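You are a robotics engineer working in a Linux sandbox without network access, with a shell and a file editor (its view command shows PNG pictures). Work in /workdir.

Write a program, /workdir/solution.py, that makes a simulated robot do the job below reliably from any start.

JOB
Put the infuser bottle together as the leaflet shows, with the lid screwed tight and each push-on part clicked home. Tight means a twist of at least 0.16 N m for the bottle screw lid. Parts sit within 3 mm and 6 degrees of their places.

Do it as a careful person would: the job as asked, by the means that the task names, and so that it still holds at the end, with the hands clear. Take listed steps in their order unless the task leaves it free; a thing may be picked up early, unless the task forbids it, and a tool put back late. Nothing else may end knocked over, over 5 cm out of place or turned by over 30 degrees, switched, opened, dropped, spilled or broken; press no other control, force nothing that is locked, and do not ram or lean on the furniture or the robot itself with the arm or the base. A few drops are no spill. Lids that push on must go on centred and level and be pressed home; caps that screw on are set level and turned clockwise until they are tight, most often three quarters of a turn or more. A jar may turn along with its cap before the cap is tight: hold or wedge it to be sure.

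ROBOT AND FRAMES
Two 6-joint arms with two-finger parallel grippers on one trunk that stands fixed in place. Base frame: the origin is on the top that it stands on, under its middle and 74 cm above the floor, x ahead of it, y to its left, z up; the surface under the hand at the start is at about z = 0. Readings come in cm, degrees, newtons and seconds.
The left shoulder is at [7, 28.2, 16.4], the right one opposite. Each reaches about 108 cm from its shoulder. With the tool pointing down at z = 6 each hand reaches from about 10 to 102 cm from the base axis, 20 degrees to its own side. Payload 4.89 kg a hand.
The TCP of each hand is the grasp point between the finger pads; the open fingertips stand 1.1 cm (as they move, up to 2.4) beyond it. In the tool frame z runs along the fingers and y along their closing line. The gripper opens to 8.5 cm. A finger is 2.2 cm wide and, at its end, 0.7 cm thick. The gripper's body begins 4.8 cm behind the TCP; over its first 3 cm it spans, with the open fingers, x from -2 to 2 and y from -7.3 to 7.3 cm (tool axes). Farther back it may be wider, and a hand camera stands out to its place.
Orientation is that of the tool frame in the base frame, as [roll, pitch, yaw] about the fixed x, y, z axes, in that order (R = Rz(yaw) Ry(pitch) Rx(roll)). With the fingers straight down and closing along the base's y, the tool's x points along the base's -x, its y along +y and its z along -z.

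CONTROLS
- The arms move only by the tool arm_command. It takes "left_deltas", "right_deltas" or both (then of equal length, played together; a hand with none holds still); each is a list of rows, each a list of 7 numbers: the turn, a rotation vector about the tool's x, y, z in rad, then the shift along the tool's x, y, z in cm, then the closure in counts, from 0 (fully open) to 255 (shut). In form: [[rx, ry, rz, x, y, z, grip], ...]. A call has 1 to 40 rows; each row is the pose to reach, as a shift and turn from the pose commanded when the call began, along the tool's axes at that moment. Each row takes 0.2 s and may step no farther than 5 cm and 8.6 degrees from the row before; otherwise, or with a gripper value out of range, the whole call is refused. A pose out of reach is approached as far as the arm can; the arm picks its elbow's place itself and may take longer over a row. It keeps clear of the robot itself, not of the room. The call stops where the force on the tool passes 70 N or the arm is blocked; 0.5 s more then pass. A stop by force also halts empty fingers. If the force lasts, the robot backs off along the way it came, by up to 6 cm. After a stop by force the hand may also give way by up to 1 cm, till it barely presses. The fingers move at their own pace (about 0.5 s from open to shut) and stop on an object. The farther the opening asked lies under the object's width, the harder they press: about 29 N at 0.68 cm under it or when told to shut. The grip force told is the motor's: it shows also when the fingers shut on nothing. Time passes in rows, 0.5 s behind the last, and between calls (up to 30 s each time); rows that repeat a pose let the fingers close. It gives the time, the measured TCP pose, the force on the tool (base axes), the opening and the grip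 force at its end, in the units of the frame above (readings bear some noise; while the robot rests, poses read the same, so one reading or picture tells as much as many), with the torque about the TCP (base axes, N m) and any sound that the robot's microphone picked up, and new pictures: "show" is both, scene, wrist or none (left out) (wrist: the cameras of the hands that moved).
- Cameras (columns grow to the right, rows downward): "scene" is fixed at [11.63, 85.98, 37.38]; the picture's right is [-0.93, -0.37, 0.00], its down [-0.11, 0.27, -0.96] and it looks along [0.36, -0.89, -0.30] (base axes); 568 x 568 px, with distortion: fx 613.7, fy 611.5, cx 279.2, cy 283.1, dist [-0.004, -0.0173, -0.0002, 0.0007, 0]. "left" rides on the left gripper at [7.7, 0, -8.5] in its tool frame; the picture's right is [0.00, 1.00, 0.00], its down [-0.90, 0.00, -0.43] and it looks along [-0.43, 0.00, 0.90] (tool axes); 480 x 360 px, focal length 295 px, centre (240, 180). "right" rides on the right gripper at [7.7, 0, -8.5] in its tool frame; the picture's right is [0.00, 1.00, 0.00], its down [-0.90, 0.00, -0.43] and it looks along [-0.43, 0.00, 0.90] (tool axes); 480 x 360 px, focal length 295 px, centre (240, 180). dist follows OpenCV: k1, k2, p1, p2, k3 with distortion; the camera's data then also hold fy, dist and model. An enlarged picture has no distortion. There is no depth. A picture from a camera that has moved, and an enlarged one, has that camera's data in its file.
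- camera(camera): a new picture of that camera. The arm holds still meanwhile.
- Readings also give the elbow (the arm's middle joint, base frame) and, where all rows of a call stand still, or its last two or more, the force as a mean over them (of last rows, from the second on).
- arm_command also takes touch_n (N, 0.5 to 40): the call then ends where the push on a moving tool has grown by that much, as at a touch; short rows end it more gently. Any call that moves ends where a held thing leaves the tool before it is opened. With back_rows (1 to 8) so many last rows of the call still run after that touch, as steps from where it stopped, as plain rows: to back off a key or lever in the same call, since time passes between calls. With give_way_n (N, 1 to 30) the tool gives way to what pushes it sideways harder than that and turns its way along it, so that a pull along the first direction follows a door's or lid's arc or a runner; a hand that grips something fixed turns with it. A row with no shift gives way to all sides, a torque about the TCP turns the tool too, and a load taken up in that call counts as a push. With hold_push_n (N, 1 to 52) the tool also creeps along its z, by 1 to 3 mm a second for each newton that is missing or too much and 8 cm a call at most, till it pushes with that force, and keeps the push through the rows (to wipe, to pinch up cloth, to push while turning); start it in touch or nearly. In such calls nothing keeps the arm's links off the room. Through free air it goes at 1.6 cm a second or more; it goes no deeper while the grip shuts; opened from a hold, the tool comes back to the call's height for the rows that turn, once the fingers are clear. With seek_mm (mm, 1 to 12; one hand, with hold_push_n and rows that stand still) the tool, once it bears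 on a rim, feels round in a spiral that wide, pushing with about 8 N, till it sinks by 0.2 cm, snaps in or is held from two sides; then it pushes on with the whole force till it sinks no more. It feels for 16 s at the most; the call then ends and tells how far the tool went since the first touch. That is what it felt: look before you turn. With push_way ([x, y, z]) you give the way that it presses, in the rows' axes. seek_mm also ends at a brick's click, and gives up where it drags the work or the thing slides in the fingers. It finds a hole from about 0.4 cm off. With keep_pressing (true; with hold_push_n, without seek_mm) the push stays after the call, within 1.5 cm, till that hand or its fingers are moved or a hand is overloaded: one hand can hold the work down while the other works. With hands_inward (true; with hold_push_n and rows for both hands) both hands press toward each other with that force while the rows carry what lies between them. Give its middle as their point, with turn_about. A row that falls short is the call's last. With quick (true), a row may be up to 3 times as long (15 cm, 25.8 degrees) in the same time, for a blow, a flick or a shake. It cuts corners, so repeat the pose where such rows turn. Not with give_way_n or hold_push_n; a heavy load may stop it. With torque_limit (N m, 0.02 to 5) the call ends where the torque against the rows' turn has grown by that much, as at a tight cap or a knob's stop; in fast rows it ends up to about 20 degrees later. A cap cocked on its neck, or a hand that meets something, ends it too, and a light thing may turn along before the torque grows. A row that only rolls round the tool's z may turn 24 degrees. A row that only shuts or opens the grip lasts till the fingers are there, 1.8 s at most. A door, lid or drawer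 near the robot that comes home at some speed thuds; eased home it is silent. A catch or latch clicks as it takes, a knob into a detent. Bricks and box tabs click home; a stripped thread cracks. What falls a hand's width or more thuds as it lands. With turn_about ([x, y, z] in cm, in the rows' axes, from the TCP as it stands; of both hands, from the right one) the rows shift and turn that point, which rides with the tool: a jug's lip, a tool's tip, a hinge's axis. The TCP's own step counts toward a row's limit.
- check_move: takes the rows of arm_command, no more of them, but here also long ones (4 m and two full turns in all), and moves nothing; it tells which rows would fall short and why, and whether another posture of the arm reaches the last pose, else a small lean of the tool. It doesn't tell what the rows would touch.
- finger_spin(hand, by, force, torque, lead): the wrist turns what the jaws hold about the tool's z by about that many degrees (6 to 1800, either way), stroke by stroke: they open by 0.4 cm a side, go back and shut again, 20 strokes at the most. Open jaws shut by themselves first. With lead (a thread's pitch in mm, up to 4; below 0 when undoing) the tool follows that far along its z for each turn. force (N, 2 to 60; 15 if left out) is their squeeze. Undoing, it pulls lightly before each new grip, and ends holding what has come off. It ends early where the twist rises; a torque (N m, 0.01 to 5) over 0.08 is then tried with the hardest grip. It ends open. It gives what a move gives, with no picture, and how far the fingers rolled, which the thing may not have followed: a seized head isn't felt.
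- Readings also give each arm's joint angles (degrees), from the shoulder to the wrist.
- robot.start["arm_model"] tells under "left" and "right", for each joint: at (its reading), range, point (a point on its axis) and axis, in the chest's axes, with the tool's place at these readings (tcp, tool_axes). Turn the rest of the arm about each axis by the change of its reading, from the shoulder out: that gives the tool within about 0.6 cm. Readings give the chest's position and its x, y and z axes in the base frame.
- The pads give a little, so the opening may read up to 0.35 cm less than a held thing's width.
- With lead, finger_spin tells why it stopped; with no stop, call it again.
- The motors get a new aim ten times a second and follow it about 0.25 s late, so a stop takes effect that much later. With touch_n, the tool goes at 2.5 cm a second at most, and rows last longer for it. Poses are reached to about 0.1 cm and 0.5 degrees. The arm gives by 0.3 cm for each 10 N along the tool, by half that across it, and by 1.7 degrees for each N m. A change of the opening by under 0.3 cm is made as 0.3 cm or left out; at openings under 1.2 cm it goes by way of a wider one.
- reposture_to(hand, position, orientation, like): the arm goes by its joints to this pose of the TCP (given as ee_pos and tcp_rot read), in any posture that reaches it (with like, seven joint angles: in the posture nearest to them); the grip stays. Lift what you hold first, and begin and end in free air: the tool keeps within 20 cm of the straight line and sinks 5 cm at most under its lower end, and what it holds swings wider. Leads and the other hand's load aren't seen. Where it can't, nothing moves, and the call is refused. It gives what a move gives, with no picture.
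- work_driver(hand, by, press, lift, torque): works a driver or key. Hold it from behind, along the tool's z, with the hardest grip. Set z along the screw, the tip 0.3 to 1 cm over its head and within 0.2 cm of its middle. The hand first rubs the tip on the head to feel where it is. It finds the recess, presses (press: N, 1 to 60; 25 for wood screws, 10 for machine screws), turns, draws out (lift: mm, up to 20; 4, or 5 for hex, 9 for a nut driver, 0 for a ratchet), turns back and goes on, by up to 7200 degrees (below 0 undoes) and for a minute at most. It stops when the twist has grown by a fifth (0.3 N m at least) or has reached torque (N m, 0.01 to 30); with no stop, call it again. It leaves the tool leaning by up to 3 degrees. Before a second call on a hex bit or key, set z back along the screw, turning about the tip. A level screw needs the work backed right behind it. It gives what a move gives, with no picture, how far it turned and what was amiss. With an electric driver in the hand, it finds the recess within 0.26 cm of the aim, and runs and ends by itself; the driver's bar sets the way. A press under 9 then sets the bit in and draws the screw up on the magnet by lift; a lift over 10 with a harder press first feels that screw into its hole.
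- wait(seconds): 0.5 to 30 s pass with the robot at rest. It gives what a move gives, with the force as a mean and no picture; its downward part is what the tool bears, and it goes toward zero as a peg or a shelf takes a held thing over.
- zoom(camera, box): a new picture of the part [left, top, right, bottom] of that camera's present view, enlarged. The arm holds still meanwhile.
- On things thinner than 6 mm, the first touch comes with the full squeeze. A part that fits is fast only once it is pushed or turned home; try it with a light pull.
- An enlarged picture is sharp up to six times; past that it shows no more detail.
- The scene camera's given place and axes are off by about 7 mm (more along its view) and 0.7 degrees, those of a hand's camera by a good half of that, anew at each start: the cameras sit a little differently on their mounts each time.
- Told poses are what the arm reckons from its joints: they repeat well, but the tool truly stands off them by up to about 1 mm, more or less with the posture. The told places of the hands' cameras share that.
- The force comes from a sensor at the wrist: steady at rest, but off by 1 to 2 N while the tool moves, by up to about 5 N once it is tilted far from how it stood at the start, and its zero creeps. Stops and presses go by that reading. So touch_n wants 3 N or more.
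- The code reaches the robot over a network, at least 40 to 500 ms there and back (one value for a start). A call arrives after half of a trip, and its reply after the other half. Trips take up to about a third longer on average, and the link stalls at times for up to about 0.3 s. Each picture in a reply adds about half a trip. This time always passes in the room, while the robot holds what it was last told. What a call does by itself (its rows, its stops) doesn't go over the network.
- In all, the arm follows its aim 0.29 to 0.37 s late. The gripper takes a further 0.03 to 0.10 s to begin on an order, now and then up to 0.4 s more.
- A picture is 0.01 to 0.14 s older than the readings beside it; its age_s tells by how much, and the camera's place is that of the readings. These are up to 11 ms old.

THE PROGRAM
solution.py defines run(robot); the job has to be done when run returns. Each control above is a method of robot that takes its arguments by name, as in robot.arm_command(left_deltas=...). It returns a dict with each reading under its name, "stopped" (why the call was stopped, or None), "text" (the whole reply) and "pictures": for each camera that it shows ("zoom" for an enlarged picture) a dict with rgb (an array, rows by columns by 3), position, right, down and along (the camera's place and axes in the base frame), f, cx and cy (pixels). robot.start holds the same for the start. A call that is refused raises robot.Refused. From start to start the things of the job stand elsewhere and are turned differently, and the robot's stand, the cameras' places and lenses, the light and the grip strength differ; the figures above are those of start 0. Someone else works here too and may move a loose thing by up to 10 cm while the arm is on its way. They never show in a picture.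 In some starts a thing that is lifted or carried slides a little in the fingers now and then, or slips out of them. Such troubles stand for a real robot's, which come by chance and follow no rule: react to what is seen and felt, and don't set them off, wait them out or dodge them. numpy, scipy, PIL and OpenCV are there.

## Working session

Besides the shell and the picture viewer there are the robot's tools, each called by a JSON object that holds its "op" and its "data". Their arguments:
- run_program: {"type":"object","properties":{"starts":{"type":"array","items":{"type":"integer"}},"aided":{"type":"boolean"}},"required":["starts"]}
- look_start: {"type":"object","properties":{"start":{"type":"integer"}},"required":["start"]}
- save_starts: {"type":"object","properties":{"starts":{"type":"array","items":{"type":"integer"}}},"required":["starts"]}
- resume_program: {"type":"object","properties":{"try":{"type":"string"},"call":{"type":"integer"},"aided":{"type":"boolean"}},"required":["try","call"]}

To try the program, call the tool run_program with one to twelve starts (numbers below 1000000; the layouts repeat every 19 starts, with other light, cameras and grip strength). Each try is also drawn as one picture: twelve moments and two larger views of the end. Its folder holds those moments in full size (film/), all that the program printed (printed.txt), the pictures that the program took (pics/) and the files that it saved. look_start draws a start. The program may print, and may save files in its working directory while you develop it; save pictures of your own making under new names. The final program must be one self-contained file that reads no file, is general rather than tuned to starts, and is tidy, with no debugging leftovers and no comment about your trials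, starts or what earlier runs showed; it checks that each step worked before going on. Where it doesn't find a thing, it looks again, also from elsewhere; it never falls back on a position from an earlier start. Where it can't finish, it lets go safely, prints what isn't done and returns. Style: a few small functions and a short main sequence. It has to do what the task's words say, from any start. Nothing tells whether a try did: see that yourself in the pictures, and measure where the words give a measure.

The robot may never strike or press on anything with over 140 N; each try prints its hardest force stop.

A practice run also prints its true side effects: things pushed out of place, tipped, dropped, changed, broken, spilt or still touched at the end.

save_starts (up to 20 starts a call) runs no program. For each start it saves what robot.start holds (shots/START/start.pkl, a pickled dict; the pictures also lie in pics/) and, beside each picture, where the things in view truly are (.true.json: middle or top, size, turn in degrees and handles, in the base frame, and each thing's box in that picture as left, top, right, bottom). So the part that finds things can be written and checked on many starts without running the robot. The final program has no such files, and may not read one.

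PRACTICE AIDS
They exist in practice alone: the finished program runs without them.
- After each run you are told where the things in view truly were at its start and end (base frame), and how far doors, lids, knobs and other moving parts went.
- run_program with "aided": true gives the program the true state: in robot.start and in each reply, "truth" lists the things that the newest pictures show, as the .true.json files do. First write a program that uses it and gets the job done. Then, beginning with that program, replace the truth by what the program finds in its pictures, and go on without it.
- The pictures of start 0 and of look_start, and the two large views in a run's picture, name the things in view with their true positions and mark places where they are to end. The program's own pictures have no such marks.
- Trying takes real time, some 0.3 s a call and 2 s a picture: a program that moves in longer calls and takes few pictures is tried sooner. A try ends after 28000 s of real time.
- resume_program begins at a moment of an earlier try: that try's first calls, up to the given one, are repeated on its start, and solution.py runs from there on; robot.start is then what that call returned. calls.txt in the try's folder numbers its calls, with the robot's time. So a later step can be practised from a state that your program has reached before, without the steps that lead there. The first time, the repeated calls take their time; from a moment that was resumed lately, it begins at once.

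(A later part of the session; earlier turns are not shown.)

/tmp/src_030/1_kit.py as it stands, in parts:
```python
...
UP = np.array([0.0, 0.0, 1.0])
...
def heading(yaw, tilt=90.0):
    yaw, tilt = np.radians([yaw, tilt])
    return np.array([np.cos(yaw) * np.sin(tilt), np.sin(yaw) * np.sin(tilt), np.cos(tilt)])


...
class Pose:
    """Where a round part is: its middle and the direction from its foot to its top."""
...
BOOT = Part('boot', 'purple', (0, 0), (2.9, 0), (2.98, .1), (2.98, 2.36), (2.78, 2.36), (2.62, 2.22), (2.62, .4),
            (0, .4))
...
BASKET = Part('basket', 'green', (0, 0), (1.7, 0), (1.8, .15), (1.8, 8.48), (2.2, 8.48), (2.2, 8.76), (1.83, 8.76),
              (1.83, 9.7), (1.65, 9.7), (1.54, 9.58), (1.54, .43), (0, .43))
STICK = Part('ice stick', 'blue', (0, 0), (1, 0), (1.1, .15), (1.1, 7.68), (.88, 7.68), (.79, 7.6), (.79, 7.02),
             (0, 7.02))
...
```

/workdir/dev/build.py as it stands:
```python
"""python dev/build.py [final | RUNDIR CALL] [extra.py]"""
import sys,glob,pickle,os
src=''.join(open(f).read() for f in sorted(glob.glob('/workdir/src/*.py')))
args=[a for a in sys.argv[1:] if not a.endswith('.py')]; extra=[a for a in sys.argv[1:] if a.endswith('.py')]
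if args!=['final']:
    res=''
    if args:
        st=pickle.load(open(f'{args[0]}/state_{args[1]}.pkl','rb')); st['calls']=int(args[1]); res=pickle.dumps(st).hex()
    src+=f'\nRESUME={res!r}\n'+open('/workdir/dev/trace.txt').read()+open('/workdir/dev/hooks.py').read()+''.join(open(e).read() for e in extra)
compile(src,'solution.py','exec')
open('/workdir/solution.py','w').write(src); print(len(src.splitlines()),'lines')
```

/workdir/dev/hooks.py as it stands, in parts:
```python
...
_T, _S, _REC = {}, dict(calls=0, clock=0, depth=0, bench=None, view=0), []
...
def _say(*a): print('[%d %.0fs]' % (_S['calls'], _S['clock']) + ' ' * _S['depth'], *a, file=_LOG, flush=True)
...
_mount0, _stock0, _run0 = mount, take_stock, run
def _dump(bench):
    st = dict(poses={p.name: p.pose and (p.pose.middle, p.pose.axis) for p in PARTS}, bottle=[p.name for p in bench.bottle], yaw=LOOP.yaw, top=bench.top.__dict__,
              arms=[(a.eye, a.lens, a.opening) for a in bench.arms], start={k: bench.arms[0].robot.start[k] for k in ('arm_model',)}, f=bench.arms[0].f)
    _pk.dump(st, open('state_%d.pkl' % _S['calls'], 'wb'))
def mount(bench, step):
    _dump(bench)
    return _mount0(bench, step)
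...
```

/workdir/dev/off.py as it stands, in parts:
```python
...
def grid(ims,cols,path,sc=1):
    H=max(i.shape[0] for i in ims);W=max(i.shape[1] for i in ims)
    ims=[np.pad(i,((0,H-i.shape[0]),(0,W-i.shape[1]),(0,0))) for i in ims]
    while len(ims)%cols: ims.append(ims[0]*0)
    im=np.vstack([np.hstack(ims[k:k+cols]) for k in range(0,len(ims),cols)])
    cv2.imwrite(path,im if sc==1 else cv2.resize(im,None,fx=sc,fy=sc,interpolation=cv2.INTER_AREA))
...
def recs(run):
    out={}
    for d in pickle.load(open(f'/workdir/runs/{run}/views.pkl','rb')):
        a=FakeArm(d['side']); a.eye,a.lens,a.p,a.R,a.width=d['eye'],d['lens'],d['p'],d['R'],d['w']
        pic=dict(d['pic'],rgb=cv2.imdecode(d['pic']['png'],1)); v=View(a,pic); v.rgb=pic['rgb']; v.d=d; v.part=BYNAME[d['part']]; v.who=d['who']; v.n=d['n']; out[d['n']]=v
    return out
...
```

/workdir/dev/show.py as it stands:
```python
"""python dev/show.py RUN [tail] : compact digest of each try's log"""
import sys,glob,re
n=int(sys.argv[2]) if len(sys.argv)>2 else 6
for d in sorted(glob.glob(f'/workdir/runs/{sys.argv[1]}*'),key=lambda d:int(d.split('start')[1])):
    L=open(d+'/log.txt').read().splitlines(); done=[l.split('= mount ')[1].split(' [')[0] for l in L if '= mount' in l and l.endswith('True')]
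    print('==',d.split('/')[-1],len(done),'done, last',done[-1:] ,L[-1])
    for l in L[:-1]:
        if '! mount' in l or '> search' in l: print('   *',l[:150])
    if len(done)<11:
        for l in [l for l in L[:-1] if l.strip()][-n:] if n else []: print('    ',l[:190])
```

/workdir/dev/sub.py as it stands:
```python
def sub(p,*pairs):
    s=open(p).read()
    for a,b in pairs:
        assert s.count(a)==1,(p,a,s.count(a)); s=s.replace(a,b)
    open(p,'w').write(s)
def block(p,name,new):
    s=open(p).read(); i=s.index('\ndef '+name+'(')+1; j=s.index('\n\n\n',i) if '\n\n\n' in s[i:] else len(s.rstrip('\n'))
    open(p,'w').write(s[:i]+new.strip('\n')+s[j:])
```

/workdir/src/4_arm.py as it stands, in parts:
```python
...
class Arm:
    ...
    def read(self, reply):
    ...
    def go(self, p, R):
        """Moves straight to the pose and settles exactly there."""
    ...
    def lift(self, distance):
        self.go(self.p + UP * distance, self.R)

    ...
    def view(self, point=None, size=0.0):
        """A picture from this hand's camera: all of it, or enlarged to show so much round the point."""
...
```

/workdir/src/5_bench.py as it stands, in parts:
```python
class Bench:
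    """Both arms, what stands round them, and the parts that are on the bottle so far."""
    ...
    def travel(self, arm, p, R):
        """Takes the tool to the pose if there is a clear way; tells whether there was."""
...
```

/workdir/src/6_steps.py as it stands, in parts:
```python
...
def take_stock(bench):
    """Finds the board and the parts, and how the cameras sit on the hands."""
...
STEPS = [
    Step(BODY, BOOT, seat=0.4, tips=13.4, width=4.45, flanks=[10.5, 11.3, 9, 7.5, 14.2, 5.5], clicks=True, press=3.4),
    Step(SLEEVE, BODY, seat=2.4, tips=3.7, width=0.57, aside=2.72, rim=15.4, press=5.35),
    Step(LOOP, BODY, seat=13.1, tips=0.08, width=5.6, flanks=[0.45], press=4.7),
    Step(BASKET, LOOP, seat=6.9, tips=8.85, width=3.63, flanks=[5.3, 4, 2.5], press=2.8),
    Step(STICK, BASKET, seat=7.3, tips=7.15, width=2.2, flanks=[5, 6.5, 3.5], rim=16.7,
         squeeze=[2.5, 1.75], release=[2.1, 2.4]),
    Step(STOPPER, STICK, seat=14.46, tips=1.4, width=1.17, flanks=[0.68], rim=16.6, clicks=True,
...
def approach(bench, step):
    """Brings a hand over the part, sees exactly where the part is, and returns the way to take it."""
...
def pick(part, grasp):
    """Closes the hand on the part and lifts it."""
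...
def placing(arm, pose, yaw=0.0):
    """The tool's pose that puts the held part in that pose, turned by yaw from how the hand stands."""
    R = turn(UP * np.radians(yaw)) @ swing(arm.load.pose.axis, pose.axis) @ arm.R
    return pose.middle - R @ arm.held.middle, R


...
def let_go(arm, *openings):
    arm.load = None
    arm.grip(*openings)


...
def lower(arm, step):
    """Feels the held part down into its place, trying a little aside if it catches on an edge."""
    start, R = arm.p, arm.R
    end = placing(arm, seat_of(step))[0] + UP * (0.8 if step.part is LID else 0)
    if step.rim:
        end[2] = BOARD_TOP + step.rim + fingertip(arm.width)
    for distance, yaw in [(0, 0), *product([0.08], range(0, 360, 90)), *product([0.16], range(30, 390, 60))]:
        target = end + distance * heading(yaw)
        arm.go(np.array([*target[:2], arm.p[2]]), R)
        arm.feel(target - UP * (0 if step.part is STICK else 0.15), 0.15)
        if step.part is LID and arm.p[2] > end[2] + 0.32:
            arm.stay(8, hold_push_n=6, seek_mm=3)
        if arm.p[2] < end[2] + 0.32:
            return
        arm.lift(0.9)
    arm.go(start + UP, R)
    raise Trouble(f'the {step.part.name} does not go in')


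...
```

```bash
cd /workdir; for s in 0 12 7 3; do echo == $s; grep RESULT runs/031_start$s/log.txt | cut -d' ' -f4- | sort; done; grep -h "identify strainer\|identify seal\|identify carry" runs/031_start*/log.txt | cut -c1-120; python dev/show.py 031 0
```

```text
== 0
[1.9, 2.3] off 0.02 tool xy [-0.02  0.02] tilt 0
[1.9, 2.3] off 0.04 tool xy [-0.04 -0.01] tilt 0
[1.9, 2.3] off 0.09 tool xy [-0.04  0.08] tilt 0
[1.9, 2.8] off 0.02 tool xy [-0.    0.03] tilt 0
[1.9, 2.8] off 0.03 tool xy [0.01 0.04] tilt 0
[1.9, 2.8] off 0.10 tool xy [-0.11  0.02] tilt 0
[2.1, 2.4] off 0.04 tool xy [-0.02  0.01] tilt 0
[2.1, 2.4] off 0.04 tool xy [0.02 0.03] tilt 0
[2.1, 2.4] off 0.05 tool xy [0.02 0.04] tilt 0
[2.6] off 0.02 tool xy [0.01 0.01] tilt 0
[2.6] off 0.04 tool xy [ 0.03 -0.  ] tilt 0
[2.6] off 0.09 tool xy [-0.02 -0.08] tilt 0
[3.6] off 0.02 tool xy [-0.    0.02] tilt 0
[3.6] off 0.07 tool xy [-0.05  0.05] tilt 0
[3.6] off 0.12 tool xy [-0.08 -0.09] tilt 0
== 12
[1.9, 2.3] off 0.01 tool xy [-0.   -0.01] tilt 0
[1.9, 2.3] off 0.03 tool xy [0.02 0.01] tilt 0
[1.9, 2.3] off 0.04 tool xy [-0.04  0.  ] tilt 0
[1.9, 2.8] off 0.03 tool xy [0.01 0.02] tilt 0
[1.9, 2.8] off 0.04 tool xy [-0.03  0.03] tilt 0
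[1.9, 2.8] off 0.09 tool xy [-0.07 -0.06] tilt 0
[2.1, 2.4] off 0.04 tool xy [0.   0.04] tilt 0
[2.1, 2.4] off 0.05 tool xy [ 0.   -0.03] tilt 0
[2.1, 2.4] off 0.05 tool xy [ 0.05 -0.02] tilt 0
[2.6] off 0.01 tool xy [-0.01 -0.  ] tilt 0
[2.6] off 0.02 tool xy [ 0.02 -0.02] tilt 0
[2.6] off 0.07 tool xy [-0.05 -0.  ] tilt 0
[3.6] off 0.04 tool xy [ 0.03 -0.02] tilt 0
[3.6] off 0.07 tool xy [ 0.05 -0.03] tilt 0
[3.6] off 0.07 tool xy [0.06 0.03] tilt 0
== 7
[1.9, 2.3] off 0.04 tool xy [ 0.04 -0.01] tilt 0
[1.9, 2.3] off 0.04 tool xy [-0.02 -0.02] tilt 0
[1.9, 2.3] off 0.16 tool xy [-0.    0.16] tilt 0
[1.9, 2.8] off 0.06 tool xy [ 0.01 -0.03] tilt 0
[1.9, 2.8] off 0.06 tool xy [-0.05 -0.01] tilt 0
[1.9, 2.8] off 0.08 tool xy [-0.05  0.06] tilt 0
[2.1, 2.4] off 0.03 tool xy [-0.03 -0.03] tilt 0
[2.1, 2.4] off 0.03 tool xy [0.02 0.02] tilt 0
[2.1, 2.4] off 0.04 tool xy [0.03 0.03] tilt 0
[2.6] off 0.04 tool xy [0.02 0.01] tilt 0
[2.6] off 0.07 tool xy [-0.05  0.04] tilt 0
[2.6] off 0.08 tool xy [-0.03  0.06] tilt 0
[3.6] off 0.01 tool xy [0.01 0.  ] tilt 0
[3.6] off 0.03 tool xy [-0.03  0.02] tilt 0
[3.6] off 0.04 tool xy [0.03 0.03] tilt 0
== 3
[1.9, 2.3] off 0.04 tool xy [ 0.04 -0.01] tilt 0
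[1.9, 2.3] off 0.07 tool xy [-0.04  0.04] tilt 0
[1.9, 2.3] off 0.13 tool xy [ 0.11 -0.09] tilt 0
[1.9, 2.8] off 0.01 tool xy [-0.   -0.01] tilt 0
[1.9, 2.8] off 0.04 tool xy [-0.03  0.03] tilt 0
[1.9, 2.8] off 0.06 tool xy [0.01 0.04] tilt 0
[2.1, 2.4] off 0.03 tool xy [0.01 0.01] tilt 0
[2.1, 2.4] off 0.04 tool xy [0.01 0.03] tilt 0
[2.1, 2.4] off 0.07 tool xy [ 0.06 -0.02] tilt 0
[2.6] off 0.03 tool xy [0.03 0.  ] tilt 0
[2.6] off 0.05 tool xy [-0.   -0.04] tilt 0
[2.6] off 0.07 tool xy [-0.06 -0.04] tilt 0
[3.6] off 0.02 tool xy [-0.02 -0.01] tilt 0
[3.6] off 0.03 tool xy [-0.02 -0.  ] tilt 0
[3.6] off 0.09 tool xy [0.06 0.05] tilt 0
[70 82s] = identify carry loop [28.94 33.7   2.03] tilt 0.6 err [-0.06  0.    0.13] true tilt 0 yaw -90.0 true -90.0 -> 
[70 82s] = identify strainer [37.48 -8.05  2.55] tilt 0.4 err [-0.02 -0.05 -0.05] true tilt 0 -> True
[70 82s] = identify seal ring [28.98 -8.04  2.17] tilt 1.0 err [-0.02 -0.04  0.17] true tilt 0 -> True
[70 78s] = identify carry loop [19.04 18.66  2.14] tilt 0.8 err [ 0.04 -0.04  0.24] true tilt 0 yaw -89.0 true -90.0 -> 
[70 78s] = identify strainer [ 27.49 -22.98   2.6 ] tilt 0.3 err [-0.01  0.02  0.  ] true tilt 0 -> True
[70 78s] = identify seal ring [ 19.   -22.98   2.08] tilt 0.0 err [-0.    0.02  0.08] true tilt 0 -> True
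[70 83s] = identify carry loop [18.99 18.67  2.09] tilt 0.6 err [-0.01 -0.03  0.19] true tilt 0 yaw -89.5 true -90.0 -> 
[70 83s] = identify strainer [ 27.47 -22.98   2.61] tilt 0.2 err [-0.03  0.02  0.01] true tilt 0 -> True
[70 83s] = identify seal ring [ 18.95 -22.98   2.09] tilt 0.2 err [-0.05  0.02  0.09] true tilt 0 -> True
[70 86s] = identify carry loop [18.98 28.73  2.32] tilt 0.2 err [-0.02  0.03  0.42] true tilt 0 yaw -89.5 true -90.0 -> 
[70 86s] = identify strainer [ 27.52 -12.99   2.65] tilt 0.6 err [0.02 0.01 0.05] true tilt 0 -> True
[70 86s] = identify seal ring [ 18.98 -12.96   2.21] tilt 0.4 err [-0.02  0.04  0.21] true tilt 0 -> True
== 031_start0 0 done, last [] [435 519s] END cpu 43
== 031_start3 0 done, last [] [454 552s] END cpu 40
== 031_start7 0 done, last [] [452 560s] END cpu 39
== 031_start12 0 done, last [] [468 502s] END cpu 39
```

```bash
cd /workdir && sed -n '305,318p' runs/030_start12/calls.txt | cut -c1-250 && cat > /tmp/v.py <<'E'
exec(open('dev/off.py').read())
for run,ns in (('030_start12',(63,64,65)),('030_start0',(63,64,65))):
    V=recs(run)
    for n in ns:
        t=V[n].d['truth']; print(run,n,[(k,t[k]['centre'],t[k]['tilt']) for k in ('ice stick','basket','body') if k in t])
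    if run=='030_start12': grid([V[n].rgb[::-1,::-1,::-1] for n in (57,63,64,65)],2,'/tmp/a.png')
E
python /tmp/v.py
```

```text
305 380.8 s arm_command
306 380.9 s zoom
307 381.1 s check_move
308 382.4 s arm_command
309 382.5 s zoom
310 383.6 s zoom
311 384.8 s arm_command
312 385.9 s arm_command
313 394.6 s arm_command
314 398.1 s arm_command
315 400.0 s arm_command
316 401.3 s arm_command
317 402.4 s arm_command
318 402.5 s check_move
030_start12 63 [('ice stick', [23.6, -11.1, 23.5], 1), ('basket', [23.6, -11.2, 12.7], 0), ('body', [23.6, -11.1, 8.8], 0)]
030_start12 64 [('ice stick', [23.7, -11.5, 12.1], 0), ('basket', [23.6, -11.2, 12.7], 0), ('body', [23.6, -11.1, 8.8], 0)]
030_start12 65 [('ice stick', [23.7, -11.5, 12.1], 0), ('basket', [23.6, -11.2, 12.7], 0), ('body', [23.6, -11.1, 8.8], 0)]
030_start0 63 [('ice stick', [33.4, 4.1, 23.6], 0), ('basket', [33.4, 4.0, 12.7], 0), ('body', [33.4, 4.1, 8.8], 0)]
030_start0 64 [('ice stick', [33.3, 4.1, 12.1], 0), ('basket', [33.4, 4.0, 12.7], 0), ('body', [33.4, 4.1, 8.8], 0)]
030_start0 65 [('ice stick', [33.3, 4.1, 12.1], 0), ('basket', [33.4, 4.0, 12.7], 0), ('body', [33.4, 4.1, 8.8], 0)]
```

View /tmp/a.png

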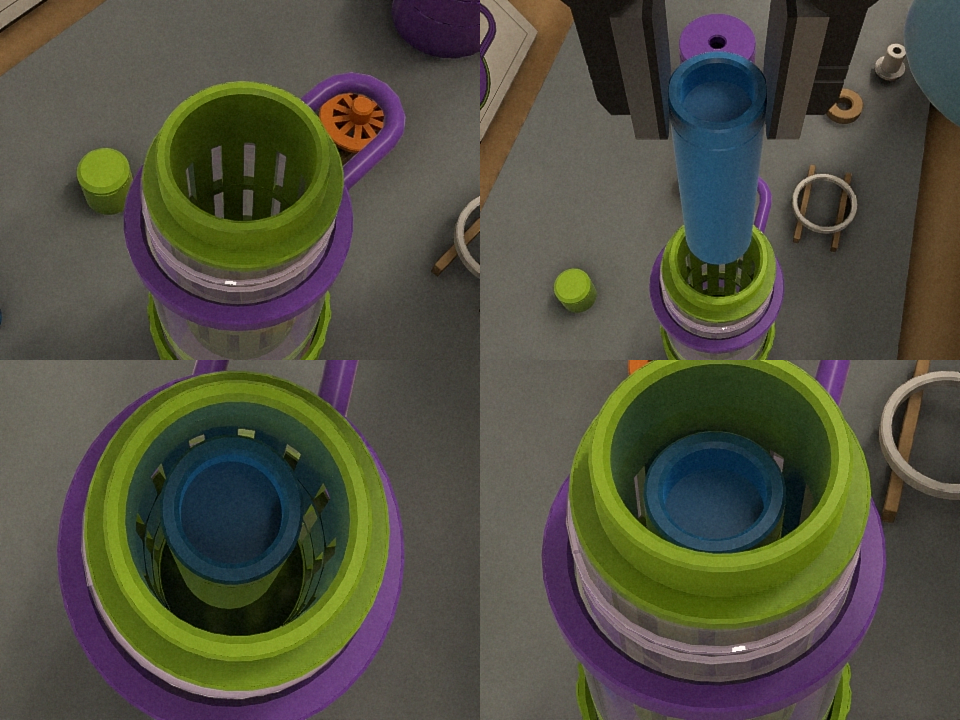

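```bash
cd /workdir && cat > dev/x_rel.py <<'E'

def _run0(robot):
    bench = Bench(robot); take_stock(bench)
    arm = bench.arms[0]; arm.opening = 1.75
    _say('axis', arm.R[:, 2], arm.p)
    VARIANT
    arm.view()
    _say('RESULT', _T['ice stick']['centre'], _T['basket']['centre'])
    print(_T['ice stick']['centre'], _T['basket']['centre'])
E
sed 's/VARIANT/arm.grip(1.9, 2.3)/' dev/x_rel.py > /tmp/x.py && python dev/build.py runs/030_start12 280 /tmp/x.py
```

```text
1472 lines
```

{"op": "resume_program", "data": {"try": "runs/030_start12", "call": 314, "aided": true}}

```text
start 12: the program ran to its end; ended at 402 s after 3 calls; force stops 0; side effects: none; picture: runs/032_start12/film.png
truly, at the start (base frame, cm): grip sleeve middle [35.7, -22.2, 3.4], turned -47.0 degrees; carry loop middle [19.0, 17.2, 2.0], turned -90.0 degrees; infuser basket middle [29.6, 15.3, 5.8], turned -157.0 degrees; ice stick middle [32.7, -4.5, 4.8], turned 176.0 degrees; seal ring middle [19.0, -23.0, 2.0], turned -90.0 degrees; bottle body middle [38.3, 10.2, 3.5], turned 69.0 degrees; ice stick stopper middle [22.4, -43.2, 1.9], turned -148.0 degrees; strainer middle [27.5, -23.0, 2.6], turned -90.0 degrees; bottle screw lid middle [29.0, -31.9, 3.3], turned 152.0 degrees; spout cap middle [33.4, -12.6, 2.1], turned -16.0 degrees; bottle leaflet middle [54.8, -12.7, 13.3], turned -90.0 degrees; purple stock tumbler middle [58.0, -57.5, 4.5], turned 90.0 degrees; red stock tumbler middle [57.5, -66.0, 4.5], turned 90.0 degrees; bottle work board middle [27.5, -11.0, 1.1], turned -90.0 degrees; bottle boot middle [23.5, -11.0, 2.1], turned -90.0 degrees
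truly, at the end (base frame, cm): grip sleeve middle [23.6, -11.1, 5.8], turned -21.0 degrees; carry loop middle [23.6, -12.6, 14.4], turned -90.0 degrees; infuser basket middle [23.6, -11.2, 12.7], turned 173.0 degrees; ice stick middle [23.6, -11.2, 12.1], turned 160.0 degrees; seal ring middle [19.0, -23.0, 2.0], turned -90.0 degrees; bottle body middle [23.6, -11.1, 8.8], turned -145.0 degrees; ice stick stopper middle [22.4, -43.2, 1.9], turned -148.0 degrees; strainer middle [27.5, -23.0, 2.6], turned -90.0 degrees; bottle screw lid middle [29.0, -31.9, 3.3], turned 152.0 degrees; drinking spout middle [16.1, -36.3, 2.3], turned 41.0 degrees; spout cap middle [33.4, -12.6, 2.1], turned -16.0 degrees; bottle boot middle [23.6, -11.1, 2.1], turned -90.0 degrees; bottle work board middle [27.5, -11.0, 1.1], turned -90.0 degrees; bottle leaflet middle [54.8, -12.7, 13.3], turned -90.0 degrees; purple stock tumbler middle [58.0, -57.5, 4.5], turned 90.0 degrees; red stock tumbler middle [57.5, -66.0, 4.5], turned 90.0 degrees
[23.6, -11.2, 12.1] [23.6, -11.2, 12.7]
```

```bash
cd /workdir && cat > dev/x_stick.py <<'E'

def _run0(robot):
    bench = Bench(robot); take_stock(bench)
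    step = STEPS[4]
    variants = [[2.1, 2.4], [1.9, 2.3], [2.7]]
    prev = None; rng = np.random.default_rng(int(abs(robot.start['left_ee_pos'][0]) * 100))
    for k in range(25):
        grasp = approach(bench, step); arm = grasp.arm
        if prev is not None:
            d = STICK.pose.middle - prev[0]
            _say('RESULT', prev[1], 'off %.2f' % np.hypot(*d[:2]), 'tool xy', (d @ prev[2])[:2], 'tilt %.0f' % STICK.pose.tilt)
        if k == 24 or STICK.pose.tilt > 10: break
        pick(STICK, grasp)
        tilt = (0, 1.5)[k // 3 % 2]; az = rng.uniform(0, 360)
        goal = Pose([*BOOT.pose.middle[:2], 1.3 + 3.84 + 2.3], heading(az, tilt))
        p, R = placing(arm, goal)
        if k == 0: bench.travel(arm, p + UP * 3, R)
        arm.go(p, R)
        v = variants[k % 3]; prev = STICK.pose.middle, (tilt, v), arm.R
        let_go(arm, *v)
        STICK.pose = Pose(STICK.pose.middle - UP * 2.3)
        arm.lift(3)
E
python dev/build.py dev/x_stick.py
```

```text
1485 lines
```

{"op": "run_program", "data": {"starts": [0,12], "aided": true}}

```text
start 0: the program ran to its end; ended at 894 s after 705 calls; force stops 0; side effects: none; picture: runs/033_start0/film.png
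truly, at the start (base frame, cm): grip sleeve middle [47.1, 25.8, 3.4], turned -168.0 degrees; carry loop middle [29.0, 32.2, 2.0], turned -90.0 degrees; infuser basket middle [37.8, 38.6, 5.8], turned -131.0 degrees; ice stick middle [39.4, 4.9, 4.8], turned 3.0 degrees; seal ring middle [29.0, -8.0, 2.0], turned -90.0 degrees; bottle body middle [45.5, 6.8, 3.5], turned 65.0 degrees; ice stick stopper middle [42.8, -22.3, 1.9], turned -136.0 degrees; strainer middle [37.5, -8.0, 2.6], turned -90.0 degrees; bottle screw lid middle [48.2, -4.0, 3.3], turned -3.0 degrees; drinking spout middle [20.6, -13.9, 1.4], turned 101.0 degrees; spout cap middle [46.1, -17.6, 2.1], turned 38.0 degrees; yellow stock tumbler middle [68.5, 50.5, 4.5], turned 90.0 degrees; bottle leaflet middle [64.4, 5.2, 13.3], turned -89.0 degrees; blue stock tumbler middle [58.5, 57.5, 4.5], turned 90.0 degrees; green stock tumbler middle [67.0, 59.0, 4.5], turned 90.0 degrees; purple stock tumbler middle [68.0, -42.5, 4.5], turned 90.0 degrees
truly, at the end (base frame, cm): grip sleeve middle [47.1, 25.8, 3.4], turned -168.0 degrees; carry loop middle [29.0, 32.2, 2.0], turned -90.0 degrees; infuser basket middle [37.8, 38.6, 5.8], turned -131.0 degrees; ice stick middle [33.5, 4.0, 5.2], turned -1.0 degrees; seal ring middle [29.0, -8.0, 2.0], turned -90.0 degrees; bottle body middle [45.1, 6.9, 3.5], turned 153.0 degrees; ice stick stopper middle [42.8, -22.3, 1.9], turned -136.0 degrees; strainer middle [37.5, -8.0, 2.6], turned -90.0 degrees; bottle screw lid middle [48.2, -4.0, 3.3], turned -3.0 degrees; drinking spout middle [20.6, -13.9, 1.4], turned 101.0 degrees; spout cap middle [46.1, -17.6, 2.1], turned 38.0 degrees; bottle boot middle [33.5, 4.0, 2.1], turned -90.0 degrees; bottle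 work board middle [37.5, 4.0, 1.1], turned -90.0 degrees; bottle leaflet middle [64.4, 5.2, 13.3], turned -89.0 degrees; purple stock tumbler middle [68.0, -42.5, 4.5], turned 90.0 degrees; red stock tumbler middle [67.5, -51.0, 4.5], turned 90.0 degrees
solution.py:203: RuntimeWarning: divide by zero encountered in divide
  share = (np.linspace(-1.2, 1.2, 7)[:, None] - local[:, 0]) / ray[:, 0]
solution.py:204: RuntimeWarning: invalid value encountered in multiply
  _, y, z = (local + share[..., None] * ray).T

start 12: the program ran to its end; ended at 767 s after 681 calls; force stops 0; side effects: none; picture: runs/033_start12/film.png
truly, at the start (base frame, cm): grip sleeve middle [35.7, -22.2, 3.4], turned -47.0 degrees; carry loop middle [19.0, 17.2, 2.0], turned -90.0 degrees; infuser basket middle [29.6, 15.3, 5.8], turned -157.0 degrees; ice stick middle [32.7, -4.5, 4.8], turned 176.0 degrees; seal ring middle [19.0, -23.0, 2.0], turned -90.0 degrees; bottle body middle [38.3, 10.2, 3.5], turned 69.0 degrees; ice stick stopper middle [22.4, -43.2, 1.9], turned -148.0 degrees; strainer middle [27.5, -23.0, 2.6], turned -90.0 degrees; bottle screw lid middle [29.0, -31.9, 3.3], turned 152.0 degrees; spout cap middle [33.4, -12.6, 2.1], turned -16.0 degrees; bottle leaflet middle [54.8, -12.7, 13.3], turned -90.0 degrees; purple stock tumbler middle [58.0, -57.5, 4.5], turned 90.0 degrees; red stock tumbler middle [57.5, -66.0, 4.5], turned 90.0 degrees; bottle work board middle [27.5, -11.0, 1.1], turned -90.0 degrees; bottle boot middle [23.5, -11.0, 2.1], turned -90.0 degrees
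truly, at the end (base frame, cm): grip sleeve middle [35.7, -22.2, 3.4], turned -47.0 degrees; carry loop middle [19.0, 17.2, 2.0], turned -90.0 degrees; infuser basket middle [29.6, 15.3, 5.8], turned -157.0 degrees; ice stick middle [23.5, -10.8, 5.2], turned -178.0 degrees; seal ring middle [19.0, -23.0, 2.0], turned -90.0 degrees; bottle body middle [37.9, 10.4, 3.5], turned 157.0 degrees; ice stick stopper middle [22.4, -43.2, 1.9], turned -148.0 degrees; strainer middle [27.5, -23.0, 2.6], turned -90.0 degrees; bottle screw lid middle [29.0, -31.9, 3.3], turned 152.0 degrees; spout cap middle [33.4, -12.6, 2.1], turned -16.0 degrees; bottle boot middle [23.5, -11.0, 2.1], turned -90.0 degrees; bottle work board middle [27.5, -11.0, 1.1], turned -90.0 degrees; blue stock tumbler middle [48.5, 42.5, 4.5], turned 90.0 degrees; yellow stock tumbler middle [58.5, 35.5, 4.5], turned 90.0 degrees; bottle leaflet middle [54.8, -12.7, 13.3], turned -90.0 degrees
```

```bash
cd /workdir; grep -h RESULT runs/033_start*/log.txt | cut -d' ' -f4- | sed 's/ tool.*//' | sort | awk -F' off ' '{a[$1]=a[$1]" "$2} END{for(k in a) print k, a[k]}' | sort
```

```text
(0, [1.9, 2.3])  0.02 0.03 0.03 0.04 0.08 0.08 0.15 0.16
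(0, [2.1, 2.4])  0.00 0.01 0.01 0.03 0.03 0.06 0.09 0.11
(0, [2.7])  0.00 0.02 0.05 0.06 0.07 0.09 0.12 0.12
(1.5, [1.9, 2.3])  0.02 0.05 0.08 0.08 0.08 0.09 0.10 0.17
(1.5, [2.1, 2.4])  0.06 0.06 0.06 0.09 0.10 0.10 0.13 0.15
(1.5, [2.7])  0.05 0.05 0.06 0.07 0.09 0.14 0.14 0.15
```

```bash
cd /workdir && python - <<'E'
import sys; sys.path.insert(0,'dev')
from sub import sub
sub('src/6_steps.py',("release=[2.1, 2.4]","release=[2.35]"),
('''        if arm.p[2] < end[2] + 0.32:
            return
''','''        if arm.p[2] < end[2] + 0.32:
            if step.rim:
                arm.go(np.array([*target[:2], arm.p[2] + 0.03]), R)
            return
'''))
sub('src/2_sight.py',("/ ray[:, 0]\n","/ (ray[:, 0] + 1e-9)\n"))
sub('dev/hooks.py',('''    _dump(bench)
    return _mount0(bench, step)
''','''    _dump(bench)
    r = _mount0(bench, step)
    if r and step.part is STICK and 'ice stick' in _T:
        _say('STICK off %.2f' % np.hypot(*(STICK.pose.middle - BASKET.pose.middle)[:2]), 'true', np.subtract(_T['ice stick']['centre'], _T['basket']['centre'])[:2])
    return r
'''))
sub('dev/show.py',("if '! mount' in l or '> search' in l:","if '! mount' in l or '> search' in l or '! recover' in l or 'STICK' in l or '> stroke' in l or ('> press' in l and 'stopper' not in l) or 'seek' in l:"))
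E
python dev/build.py
```

```text
1468 lines
```

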